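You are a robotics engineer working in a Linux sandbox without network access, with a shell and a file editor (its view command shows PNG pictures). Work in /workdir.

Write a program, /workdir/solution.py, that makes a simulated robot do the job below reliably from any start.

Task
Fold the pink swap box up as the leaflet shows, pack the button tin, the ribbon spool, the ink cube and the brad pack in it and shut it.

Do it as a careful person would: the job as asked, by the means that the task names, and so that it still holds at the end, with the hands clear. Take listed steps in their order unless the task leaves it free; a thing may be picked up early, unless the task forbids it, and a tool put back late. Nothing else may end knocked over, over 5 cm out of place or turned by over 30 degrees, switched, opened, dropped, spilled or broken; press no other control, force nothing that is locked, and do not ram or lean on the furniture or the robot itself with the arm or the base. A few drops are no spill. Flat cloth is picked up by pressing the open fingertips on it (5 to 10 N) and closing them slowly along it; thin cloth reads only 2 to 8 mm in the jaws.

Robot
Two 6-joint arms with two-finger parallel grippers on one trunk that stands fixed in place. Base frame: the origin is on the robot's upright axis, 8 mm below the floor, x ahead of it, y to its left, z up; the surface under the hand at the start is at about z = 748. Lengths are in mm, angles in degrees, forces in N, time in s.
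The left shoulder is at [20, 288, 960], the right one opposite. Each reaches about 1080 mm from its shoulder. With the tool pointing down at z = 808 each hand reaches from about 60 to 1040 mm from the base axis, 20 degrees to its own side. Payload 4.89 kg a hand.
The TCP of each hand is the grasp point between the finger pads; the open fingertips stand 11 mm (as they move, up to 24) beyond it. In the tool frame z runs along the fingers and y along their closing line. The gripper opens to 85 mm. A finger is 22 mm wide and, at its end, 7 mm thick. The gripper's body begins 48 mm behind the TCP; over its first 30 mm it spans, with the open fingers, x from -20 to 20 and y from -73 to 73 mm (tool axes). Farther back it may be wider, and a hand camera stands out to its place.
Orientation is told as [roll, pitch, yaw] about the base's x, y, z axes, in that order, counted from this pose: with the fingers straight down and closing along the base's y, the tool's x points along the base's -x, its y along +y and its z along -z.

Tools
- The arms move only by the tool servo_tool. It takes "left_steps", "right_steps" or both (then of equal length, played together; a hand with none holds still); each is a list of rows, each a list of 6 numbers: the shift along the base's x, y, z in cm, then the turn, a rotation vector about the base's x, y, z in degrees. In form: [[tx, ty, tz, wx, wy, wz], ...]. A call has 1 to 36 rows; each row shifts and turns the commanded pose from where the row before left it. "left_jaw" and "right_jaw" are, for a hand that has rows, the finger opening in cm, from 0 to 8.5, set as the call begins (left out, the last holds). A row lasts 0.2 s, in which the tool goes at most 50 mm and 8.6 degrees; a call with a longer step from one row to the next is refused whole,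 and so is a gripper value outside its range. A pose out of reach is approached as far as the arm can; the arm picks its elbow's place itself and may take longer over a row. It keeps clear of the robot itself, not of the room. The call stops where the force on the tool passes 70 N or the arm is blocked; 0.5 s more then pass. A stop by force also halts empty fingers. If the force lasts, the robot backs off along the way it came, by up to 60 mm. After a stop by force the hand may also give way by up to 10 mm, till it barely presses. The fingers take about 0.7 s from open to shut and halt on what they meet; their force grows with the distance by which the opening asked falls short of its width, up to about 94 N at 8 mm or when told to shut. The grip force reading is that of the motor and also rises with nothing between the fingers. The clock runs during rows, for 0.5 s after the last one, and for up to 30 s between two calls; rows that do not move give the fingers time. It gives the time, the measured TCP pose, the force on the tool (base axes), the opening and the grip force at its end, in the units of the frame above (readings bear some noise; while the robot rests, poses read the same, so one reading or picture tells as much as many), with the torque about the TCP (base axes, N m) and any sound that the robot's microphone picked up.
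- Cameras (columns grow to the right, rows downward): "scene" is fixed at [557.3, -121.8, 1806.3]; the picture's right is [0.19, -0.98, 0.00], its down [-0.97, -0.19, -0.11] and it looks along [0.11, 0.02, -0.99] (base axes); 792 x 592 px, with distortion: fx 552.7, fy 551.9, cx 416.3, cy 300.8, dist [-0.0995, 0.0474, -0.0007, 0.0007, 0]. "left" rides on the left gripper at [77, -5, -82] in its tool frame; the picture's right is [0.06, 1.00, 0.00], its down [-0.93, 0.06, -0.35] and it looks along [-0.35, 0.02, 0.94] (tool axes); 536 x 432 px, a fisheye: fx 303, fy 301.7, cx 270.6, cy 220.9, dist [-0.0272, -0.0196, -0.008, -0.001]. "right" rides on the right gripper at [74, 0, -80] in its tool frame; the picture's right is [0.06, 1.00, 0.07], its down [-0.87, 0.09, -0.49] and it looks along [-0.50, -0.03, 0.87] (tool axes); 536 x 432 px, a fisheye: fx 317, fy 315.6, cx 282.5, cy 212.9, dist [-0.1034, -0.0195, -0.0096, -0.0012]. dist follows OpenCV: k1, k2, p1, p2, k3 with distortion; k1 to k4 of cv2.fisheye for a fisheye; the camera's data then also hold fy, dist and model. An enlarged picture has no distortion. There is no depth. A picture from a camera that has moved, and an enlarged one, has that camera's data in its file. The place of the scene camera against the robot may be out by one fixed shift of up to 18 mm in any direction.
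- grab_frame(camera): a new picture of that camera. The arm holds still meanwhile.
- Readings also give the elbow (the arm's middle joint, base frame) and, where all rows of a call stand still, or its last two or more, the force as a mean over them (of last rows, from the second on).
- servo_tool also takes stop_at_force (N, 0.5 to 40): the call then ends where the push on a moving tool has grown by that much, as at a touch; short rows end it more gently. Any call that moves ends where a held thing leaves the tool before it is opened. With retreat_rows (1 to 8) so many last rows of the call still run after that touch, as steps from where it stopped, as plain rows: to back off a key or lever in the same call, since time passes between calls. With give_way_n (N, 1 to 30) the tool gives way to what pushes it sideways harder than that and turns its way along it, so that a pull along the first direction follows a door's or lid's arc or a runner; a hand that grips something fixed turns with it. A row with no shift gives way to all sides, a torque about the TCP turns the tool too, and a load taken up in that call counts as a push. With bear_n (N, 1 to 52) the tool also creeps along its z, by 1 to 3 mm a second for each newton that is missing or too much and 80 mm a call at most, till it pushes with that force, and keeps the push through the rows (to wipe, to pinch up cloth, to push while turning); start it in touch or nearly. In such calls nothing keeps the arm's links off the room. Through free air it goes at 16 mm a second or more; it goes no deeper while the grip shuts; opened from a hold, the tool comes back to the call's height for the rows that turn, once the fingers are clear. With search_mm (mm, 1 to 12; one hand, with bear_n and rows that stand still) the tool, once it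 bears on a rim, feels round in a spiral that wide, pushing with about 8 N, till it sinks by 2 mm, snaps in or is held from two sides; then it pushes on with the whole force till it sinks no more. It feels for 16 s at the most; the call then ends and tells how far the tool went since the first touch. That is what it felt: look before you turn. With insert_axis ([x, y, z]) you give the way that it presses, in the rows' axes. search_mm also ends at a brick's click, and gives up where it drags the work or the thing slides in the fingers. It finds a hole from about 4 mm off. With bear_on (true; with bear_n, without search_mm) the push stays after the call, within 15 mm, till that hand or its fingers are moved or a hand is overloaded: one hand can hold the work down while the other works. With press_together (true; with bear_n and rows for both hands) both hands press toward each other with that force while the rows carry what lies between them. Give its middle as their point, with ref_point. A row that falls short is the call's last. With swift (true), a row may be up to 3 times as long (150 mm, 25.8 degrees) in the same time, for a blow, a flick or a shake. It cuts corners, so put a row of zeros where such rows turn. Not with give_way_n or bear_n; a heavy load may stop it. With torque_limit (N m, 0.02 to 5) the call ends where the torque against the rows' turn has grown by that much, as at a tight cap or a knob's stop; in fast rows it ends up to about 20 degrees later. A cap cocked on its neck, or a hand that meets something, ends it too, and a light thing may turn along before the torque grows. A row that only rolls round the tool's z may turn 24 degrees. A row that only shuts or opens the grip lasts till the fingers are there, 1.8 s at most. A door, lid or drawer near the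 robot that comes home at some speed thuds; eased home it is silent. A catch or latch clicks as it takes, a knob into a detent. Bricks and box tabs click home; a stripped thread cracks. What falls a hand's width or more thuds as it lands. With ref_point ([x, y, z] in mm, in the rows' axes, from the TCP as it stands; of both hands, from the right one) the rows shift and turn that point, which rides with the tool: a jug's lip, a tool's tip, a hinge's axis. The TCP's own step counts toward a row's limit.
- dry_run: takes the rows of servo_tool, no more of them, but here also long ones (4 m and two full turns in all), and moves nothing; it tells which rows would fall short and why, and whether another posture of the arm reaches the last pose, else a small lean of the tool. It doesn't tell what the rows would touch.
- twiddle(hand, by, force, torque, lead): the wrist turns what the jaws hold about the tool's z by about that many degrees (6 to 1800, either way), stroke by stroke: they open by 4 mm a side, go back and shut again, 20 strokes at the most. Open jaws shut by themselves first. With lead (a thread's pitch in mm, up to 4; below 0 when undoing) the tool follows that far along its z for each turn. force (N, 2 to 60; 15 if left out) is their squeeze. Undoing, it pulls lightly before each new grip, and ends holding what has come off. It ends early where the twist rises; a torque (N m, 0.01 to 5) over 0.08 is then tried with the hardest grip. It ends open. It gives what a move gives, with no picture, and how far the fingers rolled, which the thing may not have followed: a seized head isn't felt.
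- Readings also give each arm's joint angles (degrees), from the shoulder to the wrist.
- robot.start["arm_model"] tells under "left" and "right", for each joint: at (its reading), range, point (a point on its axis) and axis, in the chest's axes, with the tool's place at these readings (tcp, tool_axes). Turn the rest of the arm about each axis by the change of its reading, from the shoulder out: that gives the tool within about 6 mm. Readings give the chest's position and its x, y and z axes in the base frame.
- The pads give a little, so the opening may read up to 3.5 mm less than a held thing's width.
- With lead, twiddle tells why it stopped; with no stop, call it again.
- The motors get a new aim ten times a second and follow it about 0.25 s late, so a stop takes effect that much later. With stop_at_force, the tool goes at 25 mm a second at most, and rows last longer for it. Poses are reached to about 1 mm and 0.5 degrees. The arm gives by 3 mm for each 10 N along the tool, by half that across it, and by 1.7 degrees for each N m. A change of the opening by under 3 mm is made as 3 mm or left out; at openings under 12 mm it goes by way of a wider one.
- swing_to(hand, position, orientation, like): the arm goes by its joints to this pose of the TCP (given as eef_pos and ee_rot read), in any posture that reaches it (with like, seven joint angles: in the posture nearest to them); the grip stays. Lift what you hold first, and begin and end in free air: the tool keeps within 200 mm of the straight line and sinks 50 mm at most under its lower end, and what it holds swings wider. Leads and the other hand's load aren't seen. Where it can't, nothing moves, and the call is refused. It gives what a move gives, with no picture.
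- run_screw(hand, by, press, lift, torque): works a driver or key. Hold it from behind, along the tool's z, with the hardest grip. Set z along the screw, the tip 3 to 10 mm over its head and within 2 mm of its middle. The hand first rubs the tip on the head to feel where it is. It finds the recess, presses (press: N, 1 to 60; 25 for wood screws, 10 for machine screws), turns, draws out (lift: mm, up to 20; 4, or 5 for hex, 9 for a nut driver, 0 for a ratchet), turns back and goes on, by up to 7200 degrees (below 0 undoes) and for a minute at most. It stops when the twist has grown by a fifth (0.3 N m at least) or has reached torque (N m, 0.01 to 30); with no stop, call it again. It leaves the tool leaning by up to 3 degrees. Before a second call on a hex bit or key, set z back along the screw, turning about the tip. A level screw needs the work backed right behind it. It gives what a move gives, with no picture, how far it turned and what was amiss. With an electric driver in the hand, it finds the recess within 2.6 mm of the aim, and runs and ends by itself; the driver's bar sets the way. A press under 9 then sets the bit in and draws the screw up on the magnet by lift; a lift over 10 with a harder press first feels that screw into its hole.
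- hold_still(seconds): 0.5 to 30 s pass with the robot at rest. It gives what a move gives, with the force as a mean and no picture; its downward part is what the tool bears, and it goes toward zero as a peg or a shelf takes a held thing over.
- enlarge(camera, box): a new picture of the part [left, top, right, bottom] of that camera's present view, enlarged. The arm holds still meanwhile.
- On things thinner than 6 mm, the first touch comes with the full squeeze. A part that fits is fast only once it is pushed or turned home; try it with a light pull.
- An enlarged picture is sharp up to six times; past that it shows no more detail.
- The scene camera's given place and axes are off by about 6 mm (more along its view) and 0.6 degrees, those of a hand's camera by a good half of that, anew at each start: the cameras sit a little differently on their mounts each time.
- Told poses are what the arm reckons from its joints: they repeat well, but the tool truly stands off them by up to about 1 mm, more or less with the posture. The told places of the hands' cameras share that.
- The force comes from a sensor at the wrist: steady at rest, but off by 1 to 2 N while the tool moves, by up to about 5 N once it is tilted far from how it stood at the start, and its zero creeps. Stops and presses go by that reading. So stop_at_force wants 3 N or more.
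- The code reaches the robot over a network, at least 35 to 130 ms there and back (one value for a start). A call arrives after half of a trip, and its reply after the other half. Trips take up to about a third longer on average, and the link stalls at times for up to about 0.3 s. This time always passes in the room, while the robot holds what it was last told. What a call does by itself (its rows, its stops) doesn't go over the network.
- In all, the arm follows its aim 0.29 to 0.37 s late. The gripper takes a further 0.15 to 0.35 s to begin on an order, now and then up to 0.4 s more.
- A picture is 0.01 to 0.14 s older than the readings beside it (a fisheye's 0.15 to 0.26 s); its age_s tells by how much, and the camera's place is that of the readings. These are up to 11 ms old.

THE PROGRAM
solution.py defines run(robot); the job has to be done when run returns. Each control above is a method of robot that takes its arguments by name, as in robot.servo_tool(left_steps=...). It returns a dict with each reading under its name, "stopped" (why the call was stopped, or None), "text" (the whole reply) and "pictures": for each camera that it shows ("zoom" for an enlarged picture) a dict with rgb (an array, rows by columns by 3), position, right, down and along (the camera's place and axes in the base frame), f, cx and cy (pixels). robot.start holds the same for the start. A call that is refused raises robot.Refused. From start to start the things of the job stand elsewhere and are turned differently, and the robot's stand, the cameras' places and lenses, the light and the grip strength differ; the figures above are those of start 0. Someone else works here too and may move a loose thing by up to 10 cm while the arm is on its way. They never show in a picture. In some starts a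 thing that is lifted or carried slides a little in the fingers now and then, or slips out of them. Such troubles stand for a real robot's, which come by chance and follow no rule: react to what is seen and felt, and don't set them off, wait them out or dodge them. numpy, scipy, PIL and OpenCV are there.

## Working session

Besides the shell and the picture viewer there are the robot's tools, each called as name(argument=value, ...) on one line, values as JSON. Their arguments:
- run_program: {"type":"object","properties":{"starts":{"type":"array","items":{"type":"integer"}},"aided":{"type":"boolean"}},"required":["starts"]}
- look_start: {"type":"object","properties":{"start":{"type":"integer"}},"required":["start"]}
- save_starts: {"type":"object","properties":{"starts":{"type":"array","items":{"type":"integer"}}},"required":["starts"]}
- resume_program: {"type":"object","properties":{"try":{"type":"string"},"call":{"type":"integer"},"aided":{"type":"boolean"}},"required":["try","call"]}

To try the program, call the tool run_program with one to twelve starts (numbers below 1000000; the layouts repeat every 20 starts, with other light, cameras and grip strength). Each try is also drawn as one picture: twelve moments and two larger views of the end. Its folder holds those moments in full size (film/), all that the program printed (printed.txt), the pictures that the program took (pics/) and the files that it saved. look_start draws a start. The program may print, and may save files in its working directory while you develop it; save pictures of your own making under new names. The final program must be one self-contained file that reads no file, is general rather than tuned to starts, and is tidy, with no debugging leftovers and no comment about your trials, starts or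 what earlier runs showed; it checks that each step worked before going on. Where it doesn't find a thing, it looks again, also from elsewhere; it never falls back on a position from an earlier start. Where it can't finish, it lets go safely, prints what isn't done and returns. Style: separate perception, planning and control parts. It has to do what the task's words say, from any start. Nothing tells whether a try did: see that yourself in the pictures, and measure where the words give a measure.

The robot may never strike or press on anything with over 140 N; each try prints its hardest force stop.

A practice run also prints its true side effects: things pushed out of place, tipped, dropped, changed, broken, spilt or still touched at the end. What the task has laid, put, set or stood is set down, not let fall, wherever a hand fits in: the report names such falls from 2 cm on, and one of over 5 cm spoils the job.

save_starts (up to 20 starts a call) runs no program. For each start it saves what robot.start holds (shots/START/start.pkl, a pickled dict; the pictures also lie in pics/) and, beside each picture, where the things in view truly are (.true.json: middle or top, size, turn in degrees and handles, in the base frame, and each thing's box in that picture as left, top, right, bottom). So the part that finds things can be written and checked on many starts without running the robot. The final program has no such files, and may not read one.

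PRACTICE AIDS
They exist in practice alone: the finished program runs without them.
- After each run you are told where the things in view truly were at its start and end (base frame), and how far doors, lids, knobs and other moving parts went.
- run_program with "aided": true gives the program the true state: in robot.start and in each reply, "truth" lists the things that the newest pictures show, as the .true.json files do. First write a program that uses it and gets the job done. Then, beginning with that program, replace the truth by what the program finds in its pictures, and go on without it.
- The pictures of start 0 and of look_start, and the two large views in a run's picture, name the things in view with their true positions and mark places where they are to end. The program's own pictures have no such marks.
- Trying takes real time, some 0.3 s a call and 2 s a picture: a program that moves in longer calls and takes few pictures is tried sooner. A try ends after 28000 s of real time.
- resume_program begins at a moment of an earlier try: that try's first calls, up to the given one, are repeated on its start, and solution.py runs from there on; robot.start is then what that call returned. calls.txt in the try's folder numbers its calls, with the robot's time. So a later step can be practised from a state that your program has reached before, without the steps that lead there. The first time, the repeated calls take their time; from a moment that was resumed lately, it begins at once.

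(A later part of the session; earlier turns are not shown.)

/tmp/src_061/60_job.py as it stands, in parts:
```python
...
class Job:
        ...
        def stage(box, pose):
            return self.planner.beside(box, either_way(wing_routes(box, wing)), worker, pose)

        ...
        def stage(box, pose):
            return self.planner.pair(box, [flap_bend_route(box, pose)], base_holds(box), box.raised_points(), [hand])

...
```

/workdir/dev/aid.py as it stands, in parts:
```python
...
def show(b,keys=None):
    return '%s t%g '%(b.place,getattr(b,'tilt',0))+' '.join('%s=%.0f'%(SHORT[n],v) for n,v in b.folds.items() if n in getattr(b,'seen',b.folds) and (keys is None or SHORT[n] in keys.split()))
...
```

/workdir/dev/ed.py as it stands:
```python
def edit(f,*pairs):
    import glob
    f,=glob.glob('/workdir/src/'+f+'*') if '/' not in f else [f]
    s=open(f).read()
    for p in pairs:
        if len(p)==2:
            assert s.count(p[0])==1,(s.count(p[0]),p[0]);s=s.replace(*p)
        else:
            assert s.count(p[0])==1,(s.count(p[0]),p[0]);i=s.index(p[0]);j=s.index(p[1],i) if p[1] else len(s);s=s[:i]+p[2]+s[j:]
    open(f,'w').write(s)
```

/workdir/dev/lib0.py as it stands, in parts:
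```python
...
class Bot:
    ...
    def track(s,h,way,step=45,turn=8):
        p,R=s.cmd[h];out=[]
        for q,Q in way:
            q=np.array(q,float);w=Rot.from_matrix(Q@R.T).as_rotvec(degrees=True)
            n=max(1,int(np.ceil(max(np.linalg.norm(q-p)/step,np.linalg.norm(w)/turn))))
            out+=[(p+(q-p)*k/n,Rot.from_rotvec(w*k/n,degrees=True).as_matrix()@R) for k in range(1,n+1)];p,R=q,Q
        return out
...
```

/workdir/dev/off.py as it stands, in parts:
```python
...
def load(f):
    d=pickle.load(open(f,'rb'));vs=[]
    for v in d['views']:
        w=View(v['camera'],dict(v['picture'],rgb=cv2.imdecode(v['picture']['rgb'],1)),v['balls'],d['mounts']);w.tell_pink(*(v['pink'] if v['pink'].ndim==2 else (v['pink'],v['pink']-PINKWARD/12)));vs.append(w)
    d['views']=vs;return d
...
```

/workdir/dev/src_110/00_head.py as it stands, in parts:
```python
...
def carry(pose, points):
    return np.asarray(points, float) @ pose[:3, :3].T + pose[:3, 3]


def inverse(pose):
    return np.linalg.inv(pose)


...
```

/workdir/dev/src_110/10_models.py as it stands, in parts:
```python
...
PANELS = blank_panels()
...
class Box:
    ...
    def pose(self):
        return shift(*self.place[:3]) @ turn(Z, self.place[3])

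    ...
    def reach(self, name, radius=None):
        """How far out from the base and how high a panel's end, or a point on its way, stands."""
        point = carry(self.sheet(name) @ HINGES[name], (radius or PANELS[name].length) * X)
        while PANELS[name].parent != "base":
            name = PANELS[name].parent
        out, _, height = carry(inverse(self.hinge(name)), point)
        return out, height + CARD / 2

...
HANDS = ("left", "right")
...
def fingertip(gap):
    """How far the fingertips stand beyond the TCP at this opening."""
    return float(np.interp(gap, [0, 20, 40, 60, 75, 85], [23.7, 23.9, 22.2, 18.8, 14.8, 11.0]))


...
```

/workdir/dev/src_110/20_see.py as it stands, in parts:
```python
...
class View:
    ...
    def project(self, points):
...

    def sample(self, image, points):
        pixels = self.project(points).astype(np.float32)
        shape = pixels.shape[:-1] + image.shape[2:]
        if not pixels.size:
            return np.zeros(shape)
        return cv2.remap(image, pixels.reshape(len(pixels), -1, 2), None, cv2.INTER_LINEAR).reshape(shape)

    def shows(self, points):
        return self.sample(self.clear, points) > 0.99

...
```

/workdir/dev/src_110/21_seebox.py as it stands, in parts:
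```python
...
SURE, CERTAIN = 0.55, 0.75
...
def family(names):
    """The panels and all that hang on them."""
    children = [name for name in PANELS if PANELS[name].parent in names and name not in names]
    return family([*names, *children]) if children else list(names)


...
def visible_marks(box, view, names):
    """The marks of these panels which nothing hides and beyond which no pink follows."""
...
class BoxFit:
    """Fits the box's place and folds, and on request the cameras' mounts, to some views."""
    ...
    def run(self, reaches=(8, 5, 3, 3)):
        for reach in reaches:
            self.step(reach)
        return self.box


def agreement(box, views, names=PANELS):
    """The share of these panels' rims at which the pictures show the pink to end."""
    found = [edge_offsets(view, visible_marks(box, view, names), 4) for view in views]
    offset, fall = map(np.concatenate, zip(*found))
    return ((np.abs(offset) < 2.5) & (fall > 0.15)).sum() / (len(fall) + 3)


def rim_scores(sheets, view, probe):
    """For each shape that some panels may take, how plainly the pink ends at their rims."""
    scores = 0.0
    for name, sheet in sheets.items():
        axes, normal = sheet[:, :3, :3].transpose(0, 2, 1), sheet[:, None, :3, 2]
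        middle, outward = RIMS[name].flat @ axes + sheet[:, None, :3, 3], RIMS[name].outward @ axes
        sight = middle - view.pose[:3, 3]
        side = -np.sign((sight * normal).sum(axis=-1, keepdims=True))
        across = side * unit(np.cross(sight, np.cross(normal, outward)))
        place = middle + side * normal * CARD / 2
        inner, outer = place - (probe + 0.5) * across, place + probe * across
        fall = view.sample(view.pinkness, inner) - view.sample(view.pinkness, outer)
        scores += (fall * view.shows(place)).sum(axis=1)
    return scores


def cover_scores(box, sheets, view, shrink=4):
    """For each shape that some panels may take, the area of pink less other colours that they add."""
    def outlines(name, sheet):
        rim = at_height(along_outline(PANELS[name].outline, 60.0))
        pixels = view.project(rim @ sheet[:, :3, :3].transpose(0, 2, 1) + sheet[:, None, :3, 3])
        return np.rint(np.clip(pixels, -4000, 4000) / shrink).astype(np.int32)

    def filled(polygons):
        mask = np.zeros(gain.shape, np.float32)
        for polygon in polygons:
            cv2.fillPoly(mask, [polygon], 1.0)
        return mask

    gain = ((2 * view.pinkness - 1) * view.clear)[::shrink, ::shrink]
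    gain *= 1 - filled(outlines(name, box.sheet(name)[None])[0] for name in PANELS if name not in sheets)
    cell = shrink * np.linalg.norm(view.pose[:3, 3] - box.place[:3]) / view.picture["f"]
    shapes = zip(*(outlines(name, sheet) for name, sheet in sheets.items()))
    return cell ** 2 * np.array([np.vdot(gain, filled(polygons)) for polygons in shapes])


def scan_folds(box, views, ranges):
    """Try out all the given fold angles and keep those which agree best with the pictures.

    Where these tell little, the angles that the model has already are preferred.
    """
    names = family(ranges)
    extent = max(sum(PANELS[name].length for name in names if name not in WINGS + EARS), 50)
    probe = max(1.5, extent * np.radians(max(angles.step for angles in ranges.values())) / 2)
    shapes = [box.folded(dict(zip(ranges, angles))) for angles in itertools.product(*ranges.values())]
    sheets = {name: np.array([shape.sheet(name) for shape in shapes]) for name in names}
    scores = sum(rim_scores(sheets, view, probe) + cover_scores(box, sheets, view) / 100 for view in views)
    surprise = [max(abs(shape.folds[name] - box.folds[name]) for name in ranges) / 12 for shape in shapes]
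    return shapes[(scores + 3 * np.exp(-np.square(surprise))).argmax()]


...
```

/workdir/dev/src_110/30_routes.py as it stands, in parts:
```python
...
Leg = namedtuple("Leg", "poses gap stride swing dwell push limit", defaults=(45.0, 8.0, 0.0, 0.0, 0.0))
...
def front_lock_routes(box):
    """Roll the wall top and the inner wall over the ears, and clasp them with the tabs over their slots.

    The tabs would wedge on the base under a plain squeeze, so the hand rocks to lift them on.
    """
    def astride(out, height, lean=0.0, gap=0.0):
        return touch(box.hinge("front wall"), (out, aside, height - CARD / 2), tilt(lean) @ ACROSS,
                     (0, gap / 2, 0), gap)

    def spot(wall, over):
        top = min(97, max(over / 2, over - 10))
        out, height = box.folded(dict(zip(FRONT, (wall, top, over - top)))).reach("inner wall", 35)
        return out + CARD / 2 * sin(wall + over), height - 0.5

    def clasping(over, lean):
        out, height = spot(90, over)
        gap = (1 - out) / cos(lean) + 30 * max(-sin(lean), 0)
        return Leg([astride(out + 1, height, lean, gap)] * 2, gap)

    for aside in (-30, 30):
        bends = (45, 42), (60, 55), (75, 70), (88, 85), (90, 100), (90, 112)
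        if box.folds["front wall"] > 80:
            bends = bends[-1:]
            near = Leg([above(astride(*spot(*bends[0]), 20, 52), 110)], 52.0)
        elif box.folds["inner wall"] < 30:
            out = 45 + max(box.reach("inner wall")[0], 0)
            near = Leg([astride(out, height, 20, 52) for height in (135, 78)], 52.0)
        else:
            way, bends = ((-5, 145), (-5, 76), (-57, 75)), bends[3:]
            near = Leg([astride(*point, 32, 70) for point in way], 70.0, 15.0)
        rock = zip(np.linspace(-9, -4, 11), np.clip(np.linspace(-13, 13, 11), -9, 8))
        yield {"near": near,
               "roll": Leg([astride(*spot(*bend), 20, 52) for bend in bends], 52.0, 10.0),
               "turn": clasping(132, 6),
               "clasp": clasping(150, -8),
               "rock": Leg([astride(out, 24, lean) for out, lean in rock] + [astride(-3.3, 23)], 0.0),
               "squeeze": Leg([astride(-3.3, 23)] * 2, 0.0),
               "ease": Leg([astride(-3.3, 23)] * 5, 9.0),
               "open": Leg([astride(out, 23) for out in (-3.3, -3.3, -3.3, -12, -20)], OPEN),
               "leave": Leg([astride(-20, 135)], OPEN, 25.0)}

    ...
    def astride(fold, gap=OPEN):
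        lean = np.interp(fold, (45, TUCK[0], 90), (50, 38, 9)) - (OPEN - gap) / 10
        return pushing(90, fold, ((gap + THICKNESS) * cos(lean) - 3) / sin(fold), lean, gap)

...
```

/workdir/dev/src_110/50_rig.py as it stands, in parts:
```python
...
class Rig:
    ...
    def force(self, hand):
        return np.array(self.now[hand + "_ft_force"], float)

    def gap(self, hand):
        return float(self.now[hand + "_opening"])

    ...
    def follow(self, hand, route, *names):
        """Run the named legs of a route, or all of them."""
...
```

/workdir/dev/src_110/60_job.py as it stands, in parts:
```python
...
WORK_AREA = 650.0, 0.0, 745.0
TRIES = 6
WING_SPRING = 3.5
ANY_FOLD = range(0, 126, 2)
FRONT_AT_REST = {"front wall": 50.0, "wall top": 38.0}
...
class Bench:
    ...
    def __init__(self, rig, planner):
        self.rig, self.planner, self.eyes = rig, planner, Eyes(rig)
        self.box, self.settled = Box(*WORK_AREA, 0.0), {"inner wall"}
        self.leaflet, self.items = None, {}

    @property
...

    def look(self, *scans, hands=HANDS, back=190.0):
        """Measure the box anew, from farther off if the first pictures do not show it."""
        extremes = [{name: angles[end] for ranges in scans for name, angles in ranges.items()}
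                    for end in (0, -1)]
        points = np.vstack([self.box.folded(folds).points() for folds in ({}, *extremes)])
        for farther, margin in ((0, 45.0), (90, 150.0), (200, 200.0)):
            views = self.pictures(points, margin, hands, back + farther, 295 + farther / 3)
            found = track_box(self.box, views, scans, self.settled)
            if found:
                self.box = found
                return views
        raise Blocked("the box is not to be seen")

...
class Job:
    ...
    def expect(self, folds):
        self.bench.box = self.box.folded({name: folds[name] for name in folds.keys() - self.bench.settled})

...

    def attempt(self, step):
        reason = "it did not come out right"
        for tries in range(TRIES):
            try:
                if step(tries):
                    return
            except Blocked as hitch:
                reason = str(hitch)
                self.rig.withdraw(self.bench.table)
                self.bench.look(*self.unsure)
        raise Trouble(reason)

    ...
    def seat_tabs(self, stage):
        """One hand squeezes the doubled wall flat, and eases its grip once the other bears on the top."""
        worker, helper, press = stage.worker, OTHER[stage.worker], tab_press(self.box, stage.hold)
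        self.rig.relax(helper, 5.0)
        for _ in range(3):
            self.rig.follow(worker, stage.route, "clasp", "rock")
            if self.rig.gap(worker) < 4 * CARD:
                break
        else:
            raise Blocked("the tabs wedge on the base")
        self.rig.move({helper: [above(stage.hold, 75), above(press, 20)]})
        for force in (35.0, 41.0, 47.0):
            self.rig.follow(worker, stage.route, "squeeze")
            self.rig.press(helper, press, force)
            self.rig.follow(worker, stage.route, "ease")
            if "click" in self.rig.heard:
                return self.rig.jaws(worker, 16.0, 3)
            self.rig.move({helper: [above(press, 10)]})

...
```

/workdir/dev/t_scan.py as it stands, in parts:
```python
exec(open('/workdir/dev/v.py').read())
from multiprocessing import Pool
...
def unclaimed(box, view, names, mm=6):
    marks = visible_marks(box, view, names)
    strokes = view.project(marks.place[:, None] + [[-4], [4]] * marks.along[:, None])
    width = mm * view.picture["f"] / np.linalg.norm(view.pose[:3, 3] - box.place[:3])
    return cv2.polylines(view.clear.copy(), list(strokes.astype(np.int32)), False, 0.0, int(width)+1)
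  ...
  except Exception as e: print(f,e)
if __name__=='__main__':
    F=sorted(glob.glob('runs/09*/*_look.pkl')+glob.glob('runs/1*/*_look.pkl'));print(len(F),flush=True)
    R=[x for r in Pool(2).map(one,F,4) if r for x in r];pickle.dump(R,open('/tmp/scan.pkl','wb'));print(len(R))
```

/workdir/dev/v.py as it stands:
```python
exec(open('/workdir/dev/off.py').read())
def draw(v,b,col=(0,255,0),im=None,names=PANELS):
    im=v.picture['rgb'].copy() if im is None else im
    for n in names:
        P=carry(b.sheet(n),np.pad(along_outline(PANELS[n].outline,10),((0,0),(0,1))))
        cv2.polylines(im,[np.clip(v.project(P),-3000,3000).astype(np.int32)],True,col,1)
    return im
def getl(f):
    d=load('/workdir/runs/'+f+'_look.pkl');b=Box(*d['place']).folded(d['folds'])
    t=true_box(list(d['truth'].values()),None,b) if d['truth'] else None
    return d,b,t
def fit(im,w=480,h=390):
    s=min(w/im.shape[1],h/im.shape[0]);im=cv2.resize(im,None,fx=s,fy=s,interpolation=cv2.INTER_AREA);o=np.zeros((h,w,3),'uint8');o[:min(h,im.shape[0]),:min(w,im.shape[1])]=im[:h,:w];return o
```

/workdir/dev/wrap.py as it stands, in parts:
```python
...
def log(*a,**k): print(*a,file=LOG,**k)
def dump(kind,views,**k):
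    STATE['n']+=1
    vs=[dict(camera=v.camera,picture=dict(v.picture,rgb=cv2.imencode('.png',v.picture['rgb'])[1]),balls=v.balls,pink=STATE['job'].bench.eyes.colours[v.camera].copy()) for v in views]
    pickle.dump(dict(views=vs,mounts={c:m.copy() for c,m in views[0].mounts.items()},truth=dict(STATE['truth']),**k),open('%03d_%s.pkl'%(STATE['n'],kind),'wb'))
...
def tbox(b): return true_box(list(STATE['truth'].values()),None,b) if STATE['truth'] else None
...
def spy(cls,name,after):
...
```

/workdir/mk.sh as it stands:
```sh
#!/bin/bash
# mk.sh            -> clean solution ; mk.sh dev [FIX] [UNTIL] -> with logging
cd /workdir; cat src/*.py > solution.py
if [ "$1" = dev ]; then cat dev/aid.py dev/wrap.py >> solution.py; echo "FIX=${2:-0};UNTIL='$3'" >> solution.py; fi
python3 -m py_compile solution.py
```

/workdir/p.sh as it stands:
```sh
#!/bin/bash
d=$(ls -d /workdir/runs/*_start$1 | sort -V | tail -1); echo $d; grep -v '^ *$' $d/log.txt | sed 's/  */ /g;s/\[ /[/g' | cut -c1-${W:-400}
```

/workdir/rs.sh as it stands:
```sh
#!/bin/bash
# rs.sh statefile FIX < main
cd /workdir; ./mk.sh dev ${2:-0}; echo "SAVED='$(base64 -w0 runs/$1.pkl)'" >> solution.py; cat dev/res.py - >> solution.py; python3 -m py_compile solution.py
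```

```bash
cd /workdir && cat > /tmp/a.py <<'E'
import pickle,numpy as np,collections
R=pickle.load(open('/tmp/scan.pkl','rb'))
def kind(n,nv): return (' '.join(n[0].split()[-1:])+'+%d'%len(n),nv)
S=collections.defaultdict(list)
for f,nv,n,t,e,A,old,new,cov,pri in R:
    t=np.array(t);
    if len(n)==1: near=abs(A[:,0]-t[0])<12
    else: near=(abs(A[:,0]-t[0])<12)&(abs(A.sum(1)-t.sum())<12)
    if not near.any(): continue
    m=[(s[near].max()-s[~near].max()) for s in (old+cov+3*pri,new+cov+3*pri,old+cov,new+cov)]
    S[kind(n,nv)].append((m,f,n,t,np.round(e),A[(old+cov+3*pri).argmax()],A[(new+cov+3*pri).argmax()]))
for k,v in S.items():
    M=np.array([x[0] for x in v]);print(k,len(v),'wrong',(M<0).sum(0),'p5',np.percentile(M,5,axis=0).round(1),'med',np.median(M,0).round(1))
    for x in v:
        if min(x[0][:2])<1: print('    ',np.round(x[0],1),*x[1:])
E
python3 /tmp/a.py
```

```text
('wall+2', 2) 151 wrong [2 2 3 2] p5 [6.1 6.3 4.4 4.4] med [22.  21.5 19.4 19.6]
     [-1.9 -1.6 -2.4 -2.1] 096_start109/025 ['back wall', 'lid'] [58.4 31.2] [60. 30.] [45 36] [45 36]
     [-2.  -2.  -2.6 -2.6] 096_start114/023 ['back wall', 'lid'] [66.6 23.2] [65. 25.] [53 34] [53 34]
     [1.  1.  0.4 0.4] 100_start305/025 ['back wall', 'lid'] [70.7 18.8] [67. 23.] [61 32] [61 32]
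('wing+1', 2) 66 wrong [12  8 22 13] p5 [-3.2 -1.  -4.2 -1.7] med [3.4 4.3 1.8 2.6]
     [0.9 0.8 0.  0.2] 094_start102/007 ['right wing'] [96.4] [91.] [92] [92]
     [ 0.5  0.5 -1.6 -1.1] 096_start106/021 ['right wing'] [98.9] [91.] [92] [92]
     [0.9 0.9 0.  0. ] 096_start108/020 ['left wing'] [97.1] [91.] [92] [92]
     [ 0.2  0.2 -0.7 -0.4] 096_start108/021 ['right wing'] [100.] [91.] [90] [90]
     [-0.6  0.8 -3.6 -0.9] 096_start111/019 ['right wing'] [97.] [91.] [56] [90]
     [ 2.6 -0.8  2.6 -2.5] 096_start112/019 ['left wing'] [97.7] [91.] [98] [80]
     [-1.4 -1.  -1.4 -1. ] 096_start114/021 ['right wing'] [3.1] [91.] [16] [16]
     [-0.8  1.  -3.1  0.8] 096_start114/022 ['right wing'] [98.7] [91.] [72] [88]
     [-3.7  1.8 -4.7  0. ] 096_start116/020 ['left wing'] [97.6] [91.] [76] [100]
     [ 2.1  0.2 -0.1 -1.1] 100_start303/020 ['left wing'] [90.6] [91.] [92] [92]
     [-3.3 -0.8 -3.3  0.7] 100_start305/025 ['left wing'] [5.5] [91.] [122] [96]
     [-3. -3.  0.  0.] 100_start306/024 ['right wing'] [1.1] [91.] [90] [90]
     [-0.3 -0.4 -0.9 -0.8] 104_start102/022 ['left wing'] [94.9] [91.] [82] [82]
     [-1.9  3.5 -4.4  1. ] 104_start300/019 ['right wing'] [93.7] [91.] [66] [96]
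     [-1.   3.2 -3.   1.9] 104_start305/025 ['left wing'] [93.5] [91.] [68] [84]
     [-4.2 -2.3 -6.3 -4.6] 105_start102/004 ['left wing'] [96.] [91.] [66] [66]
     [-0.9 -1.4 -1.7 -3.6] 109_start102/020 ['left wing'] [95.8] [91.] [82] [60]
     [-4.5  4.3 -5.   1.3] 109_start113/023 ['right wing'] [98.] [91.] [86] [92]
     [0.6 1.3 0.  0. ] 109_start48/021 ['right wing'] [96.6] [91.] [98] [92]
     [ 0.2 -1.  -0.2 -1.8] 109_start90/019 ['left wing'] [97.2] [91.] [86] [82]
('wall+2', 3) 56 wrong [0 0 0 0] p5 [15.2 13.1 13.7 10.9] med [48.5 45.8 47.3 44.4]
('wing+1', 3) 41 wrong [3 1 5 1] p5 [-1.4  4.9 -3.8  2.3] med [14.8 16.8 14.6 14.5]
     [-2.9  8.  -5.8  5.4] 100_start309/029 ['left wing'] [88.9] [90.] [124] [90]
     [-4.6  7.  -6.8  5.1] 104_start300/021 ['left wing'] [94.5] [90.] [124] [98]
     [-1.4 -0.2 -3.8 -2.5] 109_start48/023 ['left wing'] [95.9] [90.] [124] [114]
('flap+1', 3) 28 wrong [0 0 0 0] p5 [18.1 16.1 16.9 15.3] med [47.3 46.6 45.7 45. ]
('side+1', 3) 69 wrong [0 0 0 0] p5 [45.9 45.1 43.9 43.1] med [80.  78.4 78.  76.4]
('ear+1', 3) 253 wrong [4 0 8 3] p5 [3.5 5.  1.1 2.8] med [16.9 16.5 14.4 13.5]
     [ 0.9 15.  -2.1 13. ] 100_start301/012 ['left back ear'] [89.6] [89.] [90] [90]
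     [-2.9  3.9 -5.7  2.4] 111_start401/012 ['left front ear'] [88.] [89.] [0] [92]
     [-0.9  2.2 -3.5 -0.4] 111_start407/008 ['left front ear'] [87.1] [89.] [0] [92]
     [-1.8  1.2 -4.6 -1.6] 111_start407/009 ['left front ear'] [88.] [89.] [0] [92]
     [-0.2  2.1 -2.6 -0.2] 111_start407/010 ['left front ear'] [89.3] [89.] [0] [94]
     [ 0.2  2.6 -2.3  0.1] 111_start407/011 ['left front ear'] [89.3] [89.] [94] [94]
('wall+3', 3) 45 wrong [7 6 8 7] p5 [-1.9 -2.7 -3.  -3.3] med [12.2 15.4  9.8 12.7]
     [-0.6 13.7 -3.5 11.8] 096_start111/015 ['front wall', 'wall top', 'inner wall'] [89.4 91.9 87.3] [90. 90. 90.] [94 90  0] [82 90 88]
     [15.7  0.7 13.  -2. ] 100_start301/018 ['front wall', 'wall top', 'inner wall'] [89.5 93.5 85.7] [90. 90. 90.] [94 90 88] [94 90 88]
     [ 1.   5.6 -1.9  3.7] 100_start303/016 ['front wall', 'wall top', 'inner wall'] [89.4 90.5 88.7] [90. 90. 90.] [90 90 88] [82 90 88]
     [-5.7 -1.4 -8.3 -3.3] 100_start307/015 ['front wall', 'wall top', 'inner wall'] [89.4 89.2 90. ] [90. 90. 90.] [94 90  8] [82 54 32]
     [-3.2 -3.6 -3.2 -3.5] 111_start401/019 ['front wall', 'wall top', 'inner wall'] [51.7 54.4 63.6] [45. 48.  0.] [54 78 24] [54 78 24]
     [-0.2 -1.1  0.5 -1. ] 111_start401/021 ['front wall', 'wall top', 'inner wall'] [51.6 15.3 80.4] [50. 52. 71.] [50 66 80] [50 78 64]
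     [-0.5  0.6 -0.5  0.6] 111_start401/023 ['front wall', 'wall top', 'inner wall'] [51.6 14.9 80.4] [50. 36. 61.] [50 90 56] [50 78 24]
     [ 0.1 -1.   0.1 -1. ] 111_start401/025 ['front wall', 'wall top', 'inner wall'] [51.6 14.6 80.4] [49. 36. 61.] [50 90  8] [54 90 16]
     [-1.9 -3.5 -1.9 -3.5] 111_start401/027 ['front wall', 'wall top', 'inner wall'] [51.6 14.7 80.4] [49. 37. 60.] [54 90 40] [54 90 16]
     [-1.8 -3.1 -1.8 -3.1] 111_start401/029 ['front wall', 'wall top', 'inner wall'] [51.6 13.5 80.4] [49. 36. 61.] [54 90 16] [54 90 16]
```

```bash
cd /workdir && python3 - <<'E'
exec(open('dev/ed.py').read())
edit('21',('''def rim_scores(sheets, view, probe):
    """For each shape that some panels may take, how plainly the pink ends at their rims."""
    scores = 0.0
''','''def unclaimed(box, view, names):
    """1 where the picture shows the room, except along the rims of these panels."""
    marks = visible_marks(box, view, names)
    strokes = view.project(marks.place[:, None] + [[-4], [4]] * marks.along[:, None]).astype(np.int32)
    return cv2.polylines(view.clear.copy(), list(strokes), False, 0.0, int(6 / view.grain(box.place)) + 1)


def rim_scores(box, sheets, view, probe):
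    """For each shape that some panels may take, how plainly the pink ends at their rims and no others'."""
    scores, telling = 0.0, unclaimed(box, view, [name for name in PANELS if name not in sheets])
'''),("scores += (fall * view.shows(place)).sum(axis=1)","scores += (fall * (view.sample(telling, place) > 0.99)).sum(axis=1)"),
('''    cell = shrink * np.linalg.norm(view.pose[:3, 3] - box.place[:3]) / view.picture["f"]
''','''    cell = shrink * view.grain(box.place)
'''),
('''    scores = sum(rim_scores(sheets, view, probe) + cover_scores(box, sheets, view) / 100 for view in views)
''','''    scores = sum(rim_scores(box, sheets, view, probe) + cover_scores(box, sheets, view) / 100
                 for view in views)
'''))
edit('20',('''    def sample(self, image, points):''','''    def grain(self, place):
        """How wide a pixel is at a place."""
        return np.linalg.norm(self.pose[:3, 3] - place[:3]) / self.picture["f"]

    def sample(self, image, points):'''))
edit('30',('''        bends = (45, 42), (60, 55), (75, 70), (88, 85), (90, 100), (90, 112)
''','''        bends, gap = ((45, 42), (60, 55), (75, 70), (88, 85), (90, 100), (90, 112)), 52.0
'''),('''            way, bends = ((-5, 145), (-5, 76), (-57, 75)), bends[3:]
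''','''            way, bends, gap = ((-5, 145), (-5, 76), (-51, 75)), bends[3:4] * 2 + bends[3:], 43.0
'''),('''Leg([astride(*spot(*bend), 20, 52) for bend in bends], 52.0, 10.0)''','''Leg([astride(*spot(*bend), 20, gap) for bend in bends], gap, 10.0)'''),
('''    The tabs would wedge on the base under a plain squeeze, so the hand rocks to lift them on.
''','''    If these have been creased before, the outer finger has to stand the wall up and keep it so.
    The tabs would wedge on the base under a plain squeeze, so the hand rocks to lift them on.
'''))
edit('60',('''            self.rig.follow(worker, stage.route, "clasp", "rock")
''','''            self.rig.follow(worker, stage.route, "clasp")
            with contextlib.suppress(Blocked):
                self.rig.follow(worker, stage.route, "rock")
'''),
('''        self.leaflet, self.items = None, {}
''','''        self.leaflet, self.items, self.standoff = None, {}, STANDOFFS[0]
'''),
('''TRIES = 6
''','''TRIES = 6
STANDOFFS = 190.0, 250.0, 310.0
'''),
('''def look(self, *scans, hands=HANDS, back=190.0):''','''def look(self, *scans, hands=HANDS, back=None):'''),
('''hands, back + farther, 295''','''hands, (back or self.standoff) + farther, 295'''),
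('''    def attempt(self, step):
''','''    def attempt(self, step):
        """Try a step till it is done; each try is looked at from elsewhere, in case one view misleads."""
'''),
('''        for tries in range(TRIES):
''','''        for tries, standoff in zip(range(TRIES), itertools.cycle(STANDOFFS)):
            self.bench.standoff = standoff
'''))
E
cat > dev/t_track.py <<'E'
exec(open('/workdir/dev/v.py').read())
from multiprocessing import Pool
cv2.setNumThreads(1)
def one(f):
  try:
    d,box,t=getl(f[5:-9]);views,scans,settled=d['views'],d['scans'],d['settled']
    if t is None or not scans: return None
    loose = family([name for ranges in scans for name in ranges])
    firm = [name for name in PANELS if name not in loose]
    bent = [name for name in firm if abs(box.folds.get(name, 0)) > 10 and name not in settled]
    found = BoxFit(box, views, bent, firm).run((10, 6, 3))
    if agreement(found, views, firm) < CERTAIN: return None
    sc=found
    for ranges in scans: sc = scan_folds(sc, views, ranges)
    free=bent + [name for name in loose if name not in settled];out=[]
    for s in (sc,found):
        x=BoxFit(s,views,free).run()
        out.append((x.folds,agreement(x,views,loose),{n:agreement(x,views,[n]) for n in loose}))
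    return f[5:-9],len(views),[n for r in scans for n in r],t.seen,out
  except Exception as e: print(f,repr(e))
if __name__=='__main__':
    F=sorted(glob.glob('runs/09*/*_look.pkl')+glob.glob('runs/1*/*_look.pkl'));print(len(F),flush=True)
    R=[r for r in Pool(2).map(one,F,4) if r];pickle.dump(R,open('/tmp/track.pkl','wb'));print(len(R))
E
(OMP_NUM_THREADS=1 OPENBLAS_NUM_THREADS=1 nohup python3 dev/t_track.py > /tmp/track.log 2>&1 &)
cat > dev/x_relock.py <<'E'
def both(keys):
    def after(s,r,*a):
        b=STATE['job'].box;t=tbox(b);log('\n   c%d'%s.robot.calls,*['%s%s F%s g%.0f/%.0f'%(h[0],carry(inverse(b.pose)@s.pose(h),(0,0,fingertip(s.gap(h)))).round().astype(int),(b.pose[:3,:3].T@s.force(h)).round().astype(int),s.gap(h),s.now[h+'_grasp_force']) for h in a[0]],t and show(t,keys).split(']')[1],t and 'tab %.1f %.1f'%t.reach('inner wall',51),s.heard,end='')
    spy(Rig,'play',after)
def main(job):
    job.bench.settled.clear();job.expect({'front wall':51,'wall top':74,'inner wall':44});both('fw wt iw')
    global TRIES;TRIES=2
    job.attempt(job.lock_front)
E
./rs.sh 111_start401/state_164 < dev/x_relock.py; awk 'length>110' src/*.py
```

```text
(no output)
```

resume_program(try="111_start401", call=187, aided=true)

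```text
start 401: the program ran to its end; ended at 380 s after 26 calls; force stops 1, the hardest at 70 N; side effects: none; picture: runs/113_start401/film.png
truly, at the start (base frame, mm): pink swap box middle [570.0, 82.0, 737.0], turned 7.0 degrees; button tin middle [551.0, -240.0, 751.0], turned -163.0 degrees; pink swap box inside top [570.0, 84.0, 738.0], turned 7.0 degrees; ribbon spool middle [431.0, -270.0, 751.0], turned -162.0 degrees; ink cube middle [487.0, -202.0, 751.0], turned -45.0 degrees; brad pack middle [519.0, -313.0, 751.0], turned 20.0 degrees; supplies board middle [508.0, -251.0, 738.0], turned 156.0 degrees; pink swap box left side middle [454.0, 68.0, 737.0], turned to 0.0 degrees (shut 90.0, open 0.0); pink swap box front wall middle [583.0, -24.0, 737.0], turned to -0.0 degrees (shut 90.0, open 0.0); pink swap box back wall middle [557.0, 188.0, 737.0], turned to -0.0 degrees (shut 90.0, open 0.0); pink swap box wall top middle [586.0, -52.0, 737.0], turned to -0.0 degrees (shut 90.0, open 0.0); pink swap box right side middle [686.0, 97.0, 737.0], turned to 0.0 degrees (shut 90.0, open 0.0); pink swap box left front ear middle [467.0, -38.0, 737.0], turned to -0.0 degrees (shut 90.0, open 0.0); pink swap box left back ear middle [441.0, 174.0, 737.0], turned to 0.0 degrees (shut 90.0, open 0.0); pink swap box inner wall middle [590.0, -79.0, 737.0], turned to -0.0 degrees (shut 90.0, open 0.0); pink swap box right front ear middle [699.0, -10.0, 737.0], turned to -0.0 degrees (shut 90.0, open 0.0)
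truly, at the end (base frame, mm): pink swap box middle [573.0, 84.0, 737.0], turned 6.0 degrees; button tin middle [551.0, -240.0, 751.0], turned -163.0 degrees; pink swap box inside top [573.0, 86.0, 738.0], turned 6.0 degrees; ribbon spool middle [431.0, -270.0, 751.0], turned -162.0 degrees; ink cube middle [487.0, -202.0, 751.0], turned -45.0 degrees; brad pack middle [519.0, -313.0, 751.0], turned 20.0 degrees; pink swap box wall top middle [581.0, 6.0, 787.0], turned to 90.1 degrees (shut 90.0, open 0.0); pink swap box left front ear middle [519.0, 0.0, 761.0], turned to 89.6 degrees (shut 90.0, open 0.0); pink swap box left back ear middle [503.0, 156.0, 761.0], turned to 88.8 degrees (shut 90.0, open 0.0); pink swap box left lid wing middle [446.0, 284.0, 737.0], turned to 0.1 degrees (shut 90.0, open 0.0); pink swap box front wall middle [581.0, 2.0, 762.0], turned to 89.4 degrees (shut 90.0, open 0.0); pink swap box inner wall middle [581.0, 9.0, 762.0], turned to 89.1 degrees (shut 90.0, open 0.0); pink swap box left side middle [483.0, 75.0, 762.0], turned to 91.2 degrees (shut 90.0, open 0.0); pink swap box lid middle [552.0, 291.0, 737.0], turned to 0.1 degrees (shut 90.0, open 0.0); pink swap box back wall middle [563.0, 190.0, 737.0], turned to -0.2 degrees (shut 90.0, open 0.0); pink swap box right front ear middle [643.0, 12.0, 762.0], turned to 89.6 degrees (shut 90.0, open 0.0)
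truly, parts that move: pink swap box left side turns from 90 (shut) to 0 (open) degrees: 0 at the start, 0 to 91.9 on the way, 91.2 at the end; pink swap box front wall turns from 90 (shut) to 0 (open) degrees: -0 at the start, -0 to 90.5 on the way, 89.4 at the end; pink swap box back wall turns from 90 (shut) to 0 (open) degrees: -0 at the start, -0.2 to 0.1 on the way, -0.2 at the end; pink swap box wall top turns from 90 (shut) to 0 (open) degrees: -0 at the start, -0 to 98.7 on the way, 90.1 at the end; pink swap box right side turns from 90 (shut) to 0 (open) degrees: 0 at the start, 0 to 90.7 on the way, 90.2 at the end; pink swap box left front ear turns from 90 (shut) to 0 (open) degrees: -0 at the start, -0 to 90.1 on the way, 89.6 at the end; pink swap box left back ear turns from 90 (shut) to 0 (open) degrees: 0 at the start, 0 to 89.1 on the way, 88.8 at the end; pink swap box inner wall turns from 90 (shut) to 0 (open) degrees: -0 at the start, -0 to 118.1 on the way, 89.1 at the end
```

```bash
cd /workdir && W=900 ./p.sh 401; cat /tmp/track.log
```

```text
/workdir/runs/113_start401
# lock_front t=342 c0 
 c1 l[-112 158 284] F[-1 0 0] g85/0 r[-117 -154 285] F[-1 1 0] g85/0 t0 fw=52 wt=54 iw=64 tab -20.9 56.4 
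 L1 0.93 fw=50 wt=52 iw=71(+7) ls=91 rs=91 lfe=92 rfe=89 lbe=90 rbe=88
 c5 r[-30 -107 126] F[-2 1 1] g70/0 l[47 36 111] F[1 0 0] g0/66 t0 fw=52 wt=54 iw=64 tab -20.9 56.4 gl 0.6 0.93 stage 10
 c8 l[-1 36 8] F[-1 2 22] g0/84 t0 fw=52 wt=54 iw=64 tab -20.9 56.4 press l 22N
 c9 r[-30 -61 58] F[-1 -2 3] g70/2 t0 fw=78 wt=54 iw=64 tab -42.8 41.6 
 c10 r[-30 -63 32] F[-2 -2 4] g44/2 t0 fw=87 wt=55 iw=64 tab -48.8 33.7 
 c11 r[-30 -66 26] F[1 -1 0] g34/1 t0 fw=89 wt=62 iw=76 tab -39.6 17.3 r:near+roll+turn [1 -1 0] t0 fw=89 wt=62 iw=76 
 c12 l[0 36 9] F[0 1 5] g0/84 t0 fw=89 wt=63 iw=76 tab -39.4 17.4 
 c13 r[-30 -72 23] F[1 0 0] g31/1 t0 fw=89 wt=72 iw=81 tab -29.8 9.1 r:clasp [1 0 0] t0 fw=89 wt=72 iw=81 
 c14 r[-30 -78 25] F[-3 2 10] g9/94 t0 fw=90 wt=62 iw=118 tab -6.1 3.8 r:rock [-3 2 10] t0 fw=90 wt=62 iw=118 
 c15 l[56 -77 79] F[1 0 0] g0/65 t0 fw=90 wt=62 iw=118 tab -6.1 3.8 
 c16 r[-30 -79 25] F[0 1 2] g9/94 t0 fw=90 wt=62 iw=118 tab -6.1 3.8 r:squeeze [0 1 2] t0 fw=90 wt=62 iw=118 
 c17 l[56 -78 60] F[1 2 35] g0/84 t0 fw=90 wt=62 iw=117 tab -6.1 3.7 press l 35N
 c18 r[-30 -79 24] F[-1 -2 1] g10/5 t0 fw=90 wt=90 iw=90 tab -6.2 0.7 heard: click, click r:ease [-1 -2 1] t0 fw=90 wt=90 iw=90 : click, click
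 c19 r[-30 -79 23] F[-1 1 0] g16/0 t0 fw=89 wt=90 iw=89 tab -7.3 0.8 heard: click, click
 c20 l[100 -77 149] F[1 0 0] g0/66 t0 fw=89 wt=90 iw=89 tab -7.3 0.8 heard: click, click
 c21 r[-29 -62 36] F[0 1 0] g85/0 t0 fw=89 wt=90 iw=89 tab -7.3 0.8 heard: click, click
 c22 r[-30 -62 148] F[0 1 0] g85/0 t0 fw=89 wt=90 iw=89 tab -7.3 0.8 heard: click, click r:open+leave [0 1 0] t0 fw=89 wt=90 iw=89 
 c23 l[-114 156 285] F[-1 0 0] g85/0 r[-115 -156 284] F[-1 1 0] g85/0 t0 fw=89 wt=90 iw=89 tab -7.3 0.8 heard: click, click
 L2 0.96 fw=88 wt=63(-27) iw=85(-4) lfe=85(-4) rfe=84(-6)
836
```

resume_program(try="111_start401", call=218, aided=true)

```text
start 401: the program ran to its end; ended at 495 s after 68 calls; force stops 0; side effects: none; picture: runs/114_start401/film.png
truly, at the start (base frame, mm): pink swap box middle [570.0, 82.0, 737.0], turned 7.0 degrees; button tin middle [551.0, -240.0, 751.0], turned -163.0 degrees; pink swap box inside top [570.0, 84.0, 738.0], turned 7.0 degrees; ribbon spool middle [431.0, -270.0, 751.0], turned -162.0 degrees; ink cube middle [487.0, -202.0, 751.0], turned -45.0 degrees; brad pack middle [519.0, -313.0, 751.0], turned 20.0 degrees; supplies board middle [508.0, -251.0, 738.0], turned 156.0 degrees; pink swap box left side middle [454.0, 68.0, 737.0], turned to 0.0 degrees (shut 90.0, open 0.0); pink swap box front wall middle [583.0, -24.0, 737.0], turned to -0.0 degrees (shut 90.0, open 0.0); pink swap box back wall middle [557.0, 188.0, 737.0], turned to -0.0 degrees (shut 90.0, open 0.0); pink swap box wall top middle [586.0, -52.0, 737.0], turned to -0.0 degrees (shut 90.0, open 0.0); pink swap box right side middle [686.0, 97.0, 737.0], turned to 0.0 degrees (shut 90.0, open 0.0); pink swap box left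 front ear middle [467.0, -38.0, 737.0], turned to -0.0 degrees (shut 90.0, open 0.0); pink swap box left back ear middle [441.0, 174.0, 737.0], turned to 0.0 degrees (shut 90.0, open 0.0); pink swap box inner wall middle [590.0, -79.0, 737.0], turned to -0.0 degrees (shut 90.0, open 0.0); pink swap box right front ear middle [699.0, -10.0, 737.0], turned to -0.0 degrees (shut 90.0, open 0.0)
truly, at the end (base frame, mm): pink swap box middle [579.0, 87.0, 737.0], turned 4.0 degrees; button tin middle [551.0, -240.0, 751.0], turned -163.0 degrees; pink swap box inside top [579.0, 89.0, 738.0], turned 4.0 degrees; ribbon spool middle [431.0, -270.0, 751.0], turned -162.0 degrees; ink cube middle [487.0, -202.0, 751.0], turned -45.0 degrees; brad pack middle [519.0, -313.0, 751.0], turned 20.0 degrees; pink swap box left lid wing middle [457.0, 290.0, 737.0], turned to 0.3 degrees (shut 90.0, open 0.0); pink swap box left front ear middle [523.0, 4.0, 761.0], turned to 89.6 degrees (shut 90.0, open 0.0); pink swap box left back ear middle [511.0, 161.0, 761.0], turned to 88.7 degrees (shut 90.0, open 0.0); pink swap box wall top middle [585.0, 9.0, 787.0], turned to 95.0 degrees (shut 90.0, open 0.0); supplies board middle [508.0, -251.0, 738.0], turned 156.0 degrees; pink swap box front wall middle [585.0, 5.0, 762.0], turned to 89.5 degrees (shut 90.0, open 0.0); pink swap box inner wall middle [585.0, 12.0, 762.0], turned to 85.5 degrees (shut 90.0, open 0.0); pink swap box left side middle [488.0, 80.0, 762.0], turned to 91.5 degrees (shut 90.0, open 0.0); pink swap box lid middle [564.0, 295.0, 737.0], turned to 0.0 degrees (shut 90.0, open 0.0); pink swap box back wall middle [571.0, 193.0, 737.0], turned to -0.0 degrees (shut 90.0, open 0.0)
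truly, parts that move: pink swap box left side turns from 90 (shut) to 0 (open) degrees: 0 at the start, 0 to 92 on the way, 91.5 at the end; pink swap box front wall turns from 90 (shut) to 0 (open) degrees: -0 at the start, -0 to 90.7 on the way, 89.5 at the end; pink swap box back wall turns from 90 (shut) to 0 (open) degrees: -0 at the start, -1.5 to 2.3 on the way, -0 at the end; pink swap box wall top turns from 90 (shut) to 0 (open) degrees: -0 at the start, -4.7 to 95.1 on the way, 95 at the end; pink swap box right side turns from 90 (shut) to 0 (open) degrees: 0 at the start, 0 to 92 on the way, 91.5 at the end; pink swap box left front ear turns from 90 (shut) to 0 (open) degrees: -0 at the start, -0 to 92.1 on the way, 89.6 at the end; pink swap box left back ear turns from 90 (shut) to 0 (open) degrees: 0 at the start, 0 to 88.9 on the way, 88.7 at the end; pink swap box inner wall turns from 90 (shut) to 0 (open) degrees: -0 at the start, -0 to 137.5 on the way, 85.5 at the end
```

```bash
cd /workdir && W=900 ./p.sh 401; cat /tmp/track.log
```

```text
/workdir/runs/114_start401
# lock_front t=389 c0 
 c1 l[-112 158 285] F[-1 0 0] g85/0 r[-117 -154 285] F[-2 1 0] g85/0 t0 fw=52 wt=15 iw=80 tab -9.1 74.5 
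 L1 0.94 fw=49 wt=34(+18) iw=64(-16) ls=91 rs=93 lfe=96(+4) rfe=89 lbe=90 rbe=88
 c5 r[-30 -107 126] F[-2 1 1] g70/0 l[43 80 103] F[-1 0 0] g0/69 t0 fw=52 wt=15 iw=80 tab -9.1 74.5 gl 0.2 0.95 stage 12
 c8 l[0 36 9] F[-2 5 24] g0/84 t0 fw=52 wt=15 iw=80 tab -9.1 74.5 press l 24N
 c9 r[-30 -60 57] F[-1 -1 3] g70/2 t0 fw=78 wt=15 iw=80 tab -40.6 62.9 
 c10 r[-30 -62 33] F[0 -1 4] g43/1 t0 fw=89 wt=28 iw=90 tab -47.7 34.2 
 c11 r[-30 -66 26] F[0 -1 1] g35/1 t0 fw=88 wt=37 iw=101 tab -37.5 21.0 r:near+roll+turn [0 -1 1] t0 fw=88 wt=37 iw=101 
 c12 l[0 36 10] F[0 4 8] g0/84 t0 fw=87 wt=37 iw=101 tab -37.5 21.1 
 c13 r[-30 -72 23] F[-1 0 1] g30/1 t0 fw=89 wt=42 iw=110 tab -27.7 11.6 r:clasp [-1 0 1] t0 fw=89 wt=42 iw=110 
 c14 r[-30 -77 25] F[2 5 -3] g9/80 t0 fw=91 wt=55 iw=124 tab -6.2 4.4 r:rock [2 5 -3] t0 fw=91 wt=55 iw=124 
 c15 l[59 -83 80] F[-1 1 0] g0/70 t0 fw=91 wt=56 iw=123 tab -6.2 4.3 
 c16 r[-30 -78 24] F[0 0 3] g9/81 t0 fw=91 wt=56 iw=123 tab -6.2 4.3 r:squeeze [0 0 3] t0 fw=91 wt=56 iw=123 
 c17 l[60 -83 63] F[-5 7 37] g0/83 t1 fw=91 wt=57 iw=122 tab -6.2 4.2 press l 37N
 c18 r[-30 -78 24] F[-2 3 1] g12/24 t0 fw=89 wt=71 iw=103 tab -11.6 3.3 r:ease [-2 3 1] t0 fw=89 wt=71 iw=103 
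 c19 l[59 -82 70] F[-1 0 -1] g0/69 t0 fw=90 wt=69 iw=110 tab -6.6 3.1 
 c20 r[-29 -79 24] F[-1 1 1] g9/84 t0 fw=90 wt=69 iw=112 tab -6.1 3.1 r:squeeze [-1 1 1] t0 fw=90 wt=69 iw=112 
 c21 l[60 -83 61] F[-4 9 38] g0/83 t0 fw=90 wt=69 iw=111 tab -6.0 3.1 press l 38N
 c22 r[-30 -79 24] F[0 -2 0] g10/9 t1 fw=90 wt=70 iw=109 tab -7.5 3.0 r:ease [0 -2 0] t1 fw=90 wt=70 iw=109 
 c23 l[59 -82 70] F[-1 0 -1] g0/69 t0 fw=90 wt=69 iw=111 tab -6.2 3.1 
 c24 r[-29 -79 24] F[0 1 1] g9/88 t0 fw=90 wt=68 iw=112 tab -6.1 3.1 r:squeeze [0 1 1] t0 fw=90 wt=68 iw=112 
 c25 l[60 -83 61] F[-5 10 44] g0/84 t0 fw=90 wt=69 iw=111 tab -6.0 3.1 press l 44N
 c26 r[-29 -80 24] F[-1 -1 2] g9/38 t1 fw=90 wt=69 iw=111 tab -6.1 3.0 r:ease [-1 -1 2] t1 fw=90 wt=69 iw=111 
 c27 l[59 -82 70] F[-1 0 -1] g0/69 t0 fw=90 wt=68 iw=112 tab -6.1 3.1 
 c28 l[103 -39 164] F[-1 0 -1] g0/69 t0 fw=90 wt=68 iw=112 tab -6.1 3.2 
 c29 r[-29 -62 37] F[0 -2 4] g85/2 t0 fw=66 wt=29 iw=81 tab -30.8 58.0 
 c30 r[-30 -61 148] F[0 1 1] g85/0 t0 fw=52 wt=29 iw=80 tab -16.5 63.9 r:open+leave [0 1 1] t0 fw=52 wt=29 iw=80 
 c31 l[-115 156 284] F[-1 0 -1] g85/0 r[-114 -157 284] F[-1 1 0] g85/0 t0 fw=52 wt=29 iw=80 tab -16.5 63.9 
 L2 0.95 wt=42(+13) iw=71(-10) lfe=93(+4)
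# lock_front 1 t=439 c34 
 c35 l[-164 191 285] F[-1 0 0] g85/0 r[-159 -195 284] F[-2 1 0] g85/0 t0 fw=52 wt=29 iw=80 tab -16.5 63.9 
 L3 0.95 wt=40(+12) iw=72(-9) lfe=94(+6) rfe=79
 c39 r[-31 -107 127] F[-2 1 1] g70/0 l[43 80 104] F[-1 0 0] g0/75 t0 fw=52 wt=29 iw=80 tab -16.5 63.9 gl 0.3 0.95 stage 11
 c42 l[0 36 10] F[-3 5 23] g0/84 t0 fw=52 wt=29 iw=80 tab -16.5 63.9 press l 23N
 c43 r[-30 -60 58] F[-1 -2 3] g70/2 t0 fw=78 wt=29 iw=80 tab -41.6 51.0 
 c44 r[-29 -62 33] F[-3 -2 5] g44/1 t0 fw=89 wt=32 iw=86 tab -48.1 34.2 
 c45 r[-30 -66 26] F[0 -1 1] g35/1 t0 fw=87 wt=40 iw=98 tab -37.7 20.7 r:near+roll+turn [0 -1 1] t0 fw=87 wt=40 iw=98 
 c46 l[0 35 10] F[-3 0 8] g0/84 t0 fw=87 wt=40 iw=98 tab -37.4 20.7 
 c47 r[-30 -72 23] F[1 0 0] g30/1 t0 fw=89 wt=46 iw=107 tab -27.8 11.3 r:clasp [1 0 0] t0 fw=89 wt=46 iw=107 
 c48 r[-30 -77 25] F[3 3 -1] g9/88 t0 fw=91 wt=56 iw=123 tab -6.1 4.3 r:rock [3 3 -1] t0 fw=91 wt=56 iw=123 
 c49 l[60 -83 81] F[-1 1 0] g0/74 t0 fw=91 wt=57 iw=122 tab -6.2 4.2 
 c50 r[-30 -78 24] F[-5 -1 11] g9/88 t0 fw=91 wt=57 iw=122 tab -6.2 4.2 r:squeeze [-5 -1 11] t0 fw=91 wt=57 iw=122 
 c51 l[60 -82 62] F[-4 7 34] g0/84 t1 fw=90 wt=58 iw=121 tab -6.2 4.1 press l 34N
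 c52 r[-30 -78 24] F[-1 -1 1] g11/13 t1 fw=90 wt=70 iw=108 tab -8.2 3.1 r:ease [-1 -1 1] t1 fw=90 wt=70 iw=108 
 c53 l[60 -82 70] F[-1 0 -1] g0/74 t0 fw=90 wt=69 iw=111 tab -6.2 3.1 
 c54 r[-29 -78 24] F[0 0 0] g9/89 t0 fw=90 wt=69 iw=111 tab -6.1 3.1 r:squeeze [0 0 0] t0 fw=90 wt=69 iw=111 
 c55 l[60 -83 61] F[-3 8 40] g0/84 t1 fw=90 wt=69 iw=111 tab -6.0 3.0 press l 40N
 c56 r[-30 -78 24] F[0 -1 1] g10/6 t1 fw=90 wt=70 iw=109 tab -7.5 3.0 r:ease [0 -1 1] t1 fw=90 wt=70 iw=109 
 c57 l[60 -82 70] F[-1 0 -1] g0/74 t0 fw=90 wt=69 iw=110 tab -6.6 3.1 
 c58 r[-29 -78 24] F[0 1 0] g9/84 t0 fw=90 wt=69 iw=111 tab -6.1 3.1 r:squeeze [0 1 0] t0 fw=90 wt=69 iw=111 
 c59 l[60 -83 61] F[-4 11 47] g0/83 t1 fw=90 wt=70 iw=111 tab -6.1 3.0 press l 47N
 c60 r[-29 -80 24] F[0 -2 0] g10/2 t1 fw=90 wt=95 iw=85 tab -6.1 0.2 heard: click, click r:ease [0 -2 0] t1 fw=90 wt=95 iw=85 : click, click
 c61 r[-29 -80 24] F[-1 1 0] g16/0 t1 fw=90 wt=95 iw=85 tab -6.1 0.2 heard: click, click
 c62 l[100 -42 136] F[-1 0 -1] g0/74 t0 fw=90 wt=95 iw=86 tab -6.1 0.2 heard: click, click
 c63 r[-29 -62 36] F[-1 1 0] g85/0 t0 fw=90 wt=95 iw=86 tab -6.1 0.2 heard: click, click
 c64 r[-29 -61 148] F[0 1 0] g85/0 t0 fw=90 wt=95 iw=86 tab -6.1 0.2 heard: click, click r:open+leave [0 1 0] t0 fw=90 wt=95 iw=86 
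 c65 l[-164 192 285] F[-2 0 0] g85/0 r[-159 -196 285] F[-1 1 0] g85/0 t0 fw=90 wt=95 iw=86 tab -6.1 0.2 heard: click, click
 L4 0.97 fw=88 wt=65(-30) iw=86 lfe=85(-5) rfe=85
836
566
```

```bash
cd /workdir && for d in runs/09[6-9]* runs/10* runs/111*; do [ -f $d/log.txt ] && grep -q ':squeeze' $d/log.txt && echo -n "$(basename $d):$(grep -o ':squeeze' $d/log.txt | wc -l)/$(grep -c '# lock_front' $d/log.txt) "; done; echo; cat > /tmp/a.py <<'E'
import pickle,numpy as np,collections
R=pickle.load(open('/tmp/track.pkl','rb'))
for f,nv,names,seen,out in R:
    best=max(out,key=lambda o:o[1])
    E=[{n:round(o[0][n]-seen[n]) for n in names if n in seen and n not in('wall top','inner wall')} for o in out]
    e=E[out.index(best)]
    bad={n:v for n,v in e.items() if abs(v)>(3.5 if 'ear' in n and len(names)==1 or n=='front wall' and seen[n]>80 else 10)}
    if bad: print(f,nv,{n:(seen[n],E[0][n],E[1][n]) for n in bad},np.round([o[1] for o in out],2))
E
python3 /tmp/a.py
```

```text
096_start104:1/1 096_start106:1/1 096_start108:1/1 096_start109:1/1 096_start111:1/1 096_start112:1/1 096_start113:1/1 096_start114:1/1 096_start116:1/1 096_start118:1/1 098_start318:1/1 099_start318:1/1 100_start300:1/1 100_start301:1/1 100_start302:1/1 100_start303:1/1 100_start305:1/1 100_start306:1/2 100_start307:1/1 100_start309:1/1 104_start102:1/1 104_start300:1/1 104_start303:1/1 104_start304:1/1 104_start305:1/1 104_start306:1/1 104_start308:1/1 104_start309:1/1 109_start102:1/1 109_start113:1/1 109_start306:1/1 109_start309:1/1 109_start48:2/1 109_start87:1/1 109_start90:1/1 111_start407:1/1 
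100_start305/025 2 {'left wing': (5.5, 92, 89)} [0.9  0.83]
100_start306/024 2 {'right wing': (1.1, 89, 90)} [0.95 0.95]
109_start90/015 3 {'front wall': (89.4, -1, -4)} [0.51 0.88]
111_start407/008 3 {'left front ear': (87.1, 4, 4)} [0.5 0.5]
111_start407/009 3 {'left front ear': (88.0, 4, 4)} [0.5 0.5]
111_start407/010 3 {'left front ear': (89.3, 5, 4)} [0.5 0.5]
111_start407/011 3 {'left front ear': (89.3, 4, 4)} [0.5 0.5]
```

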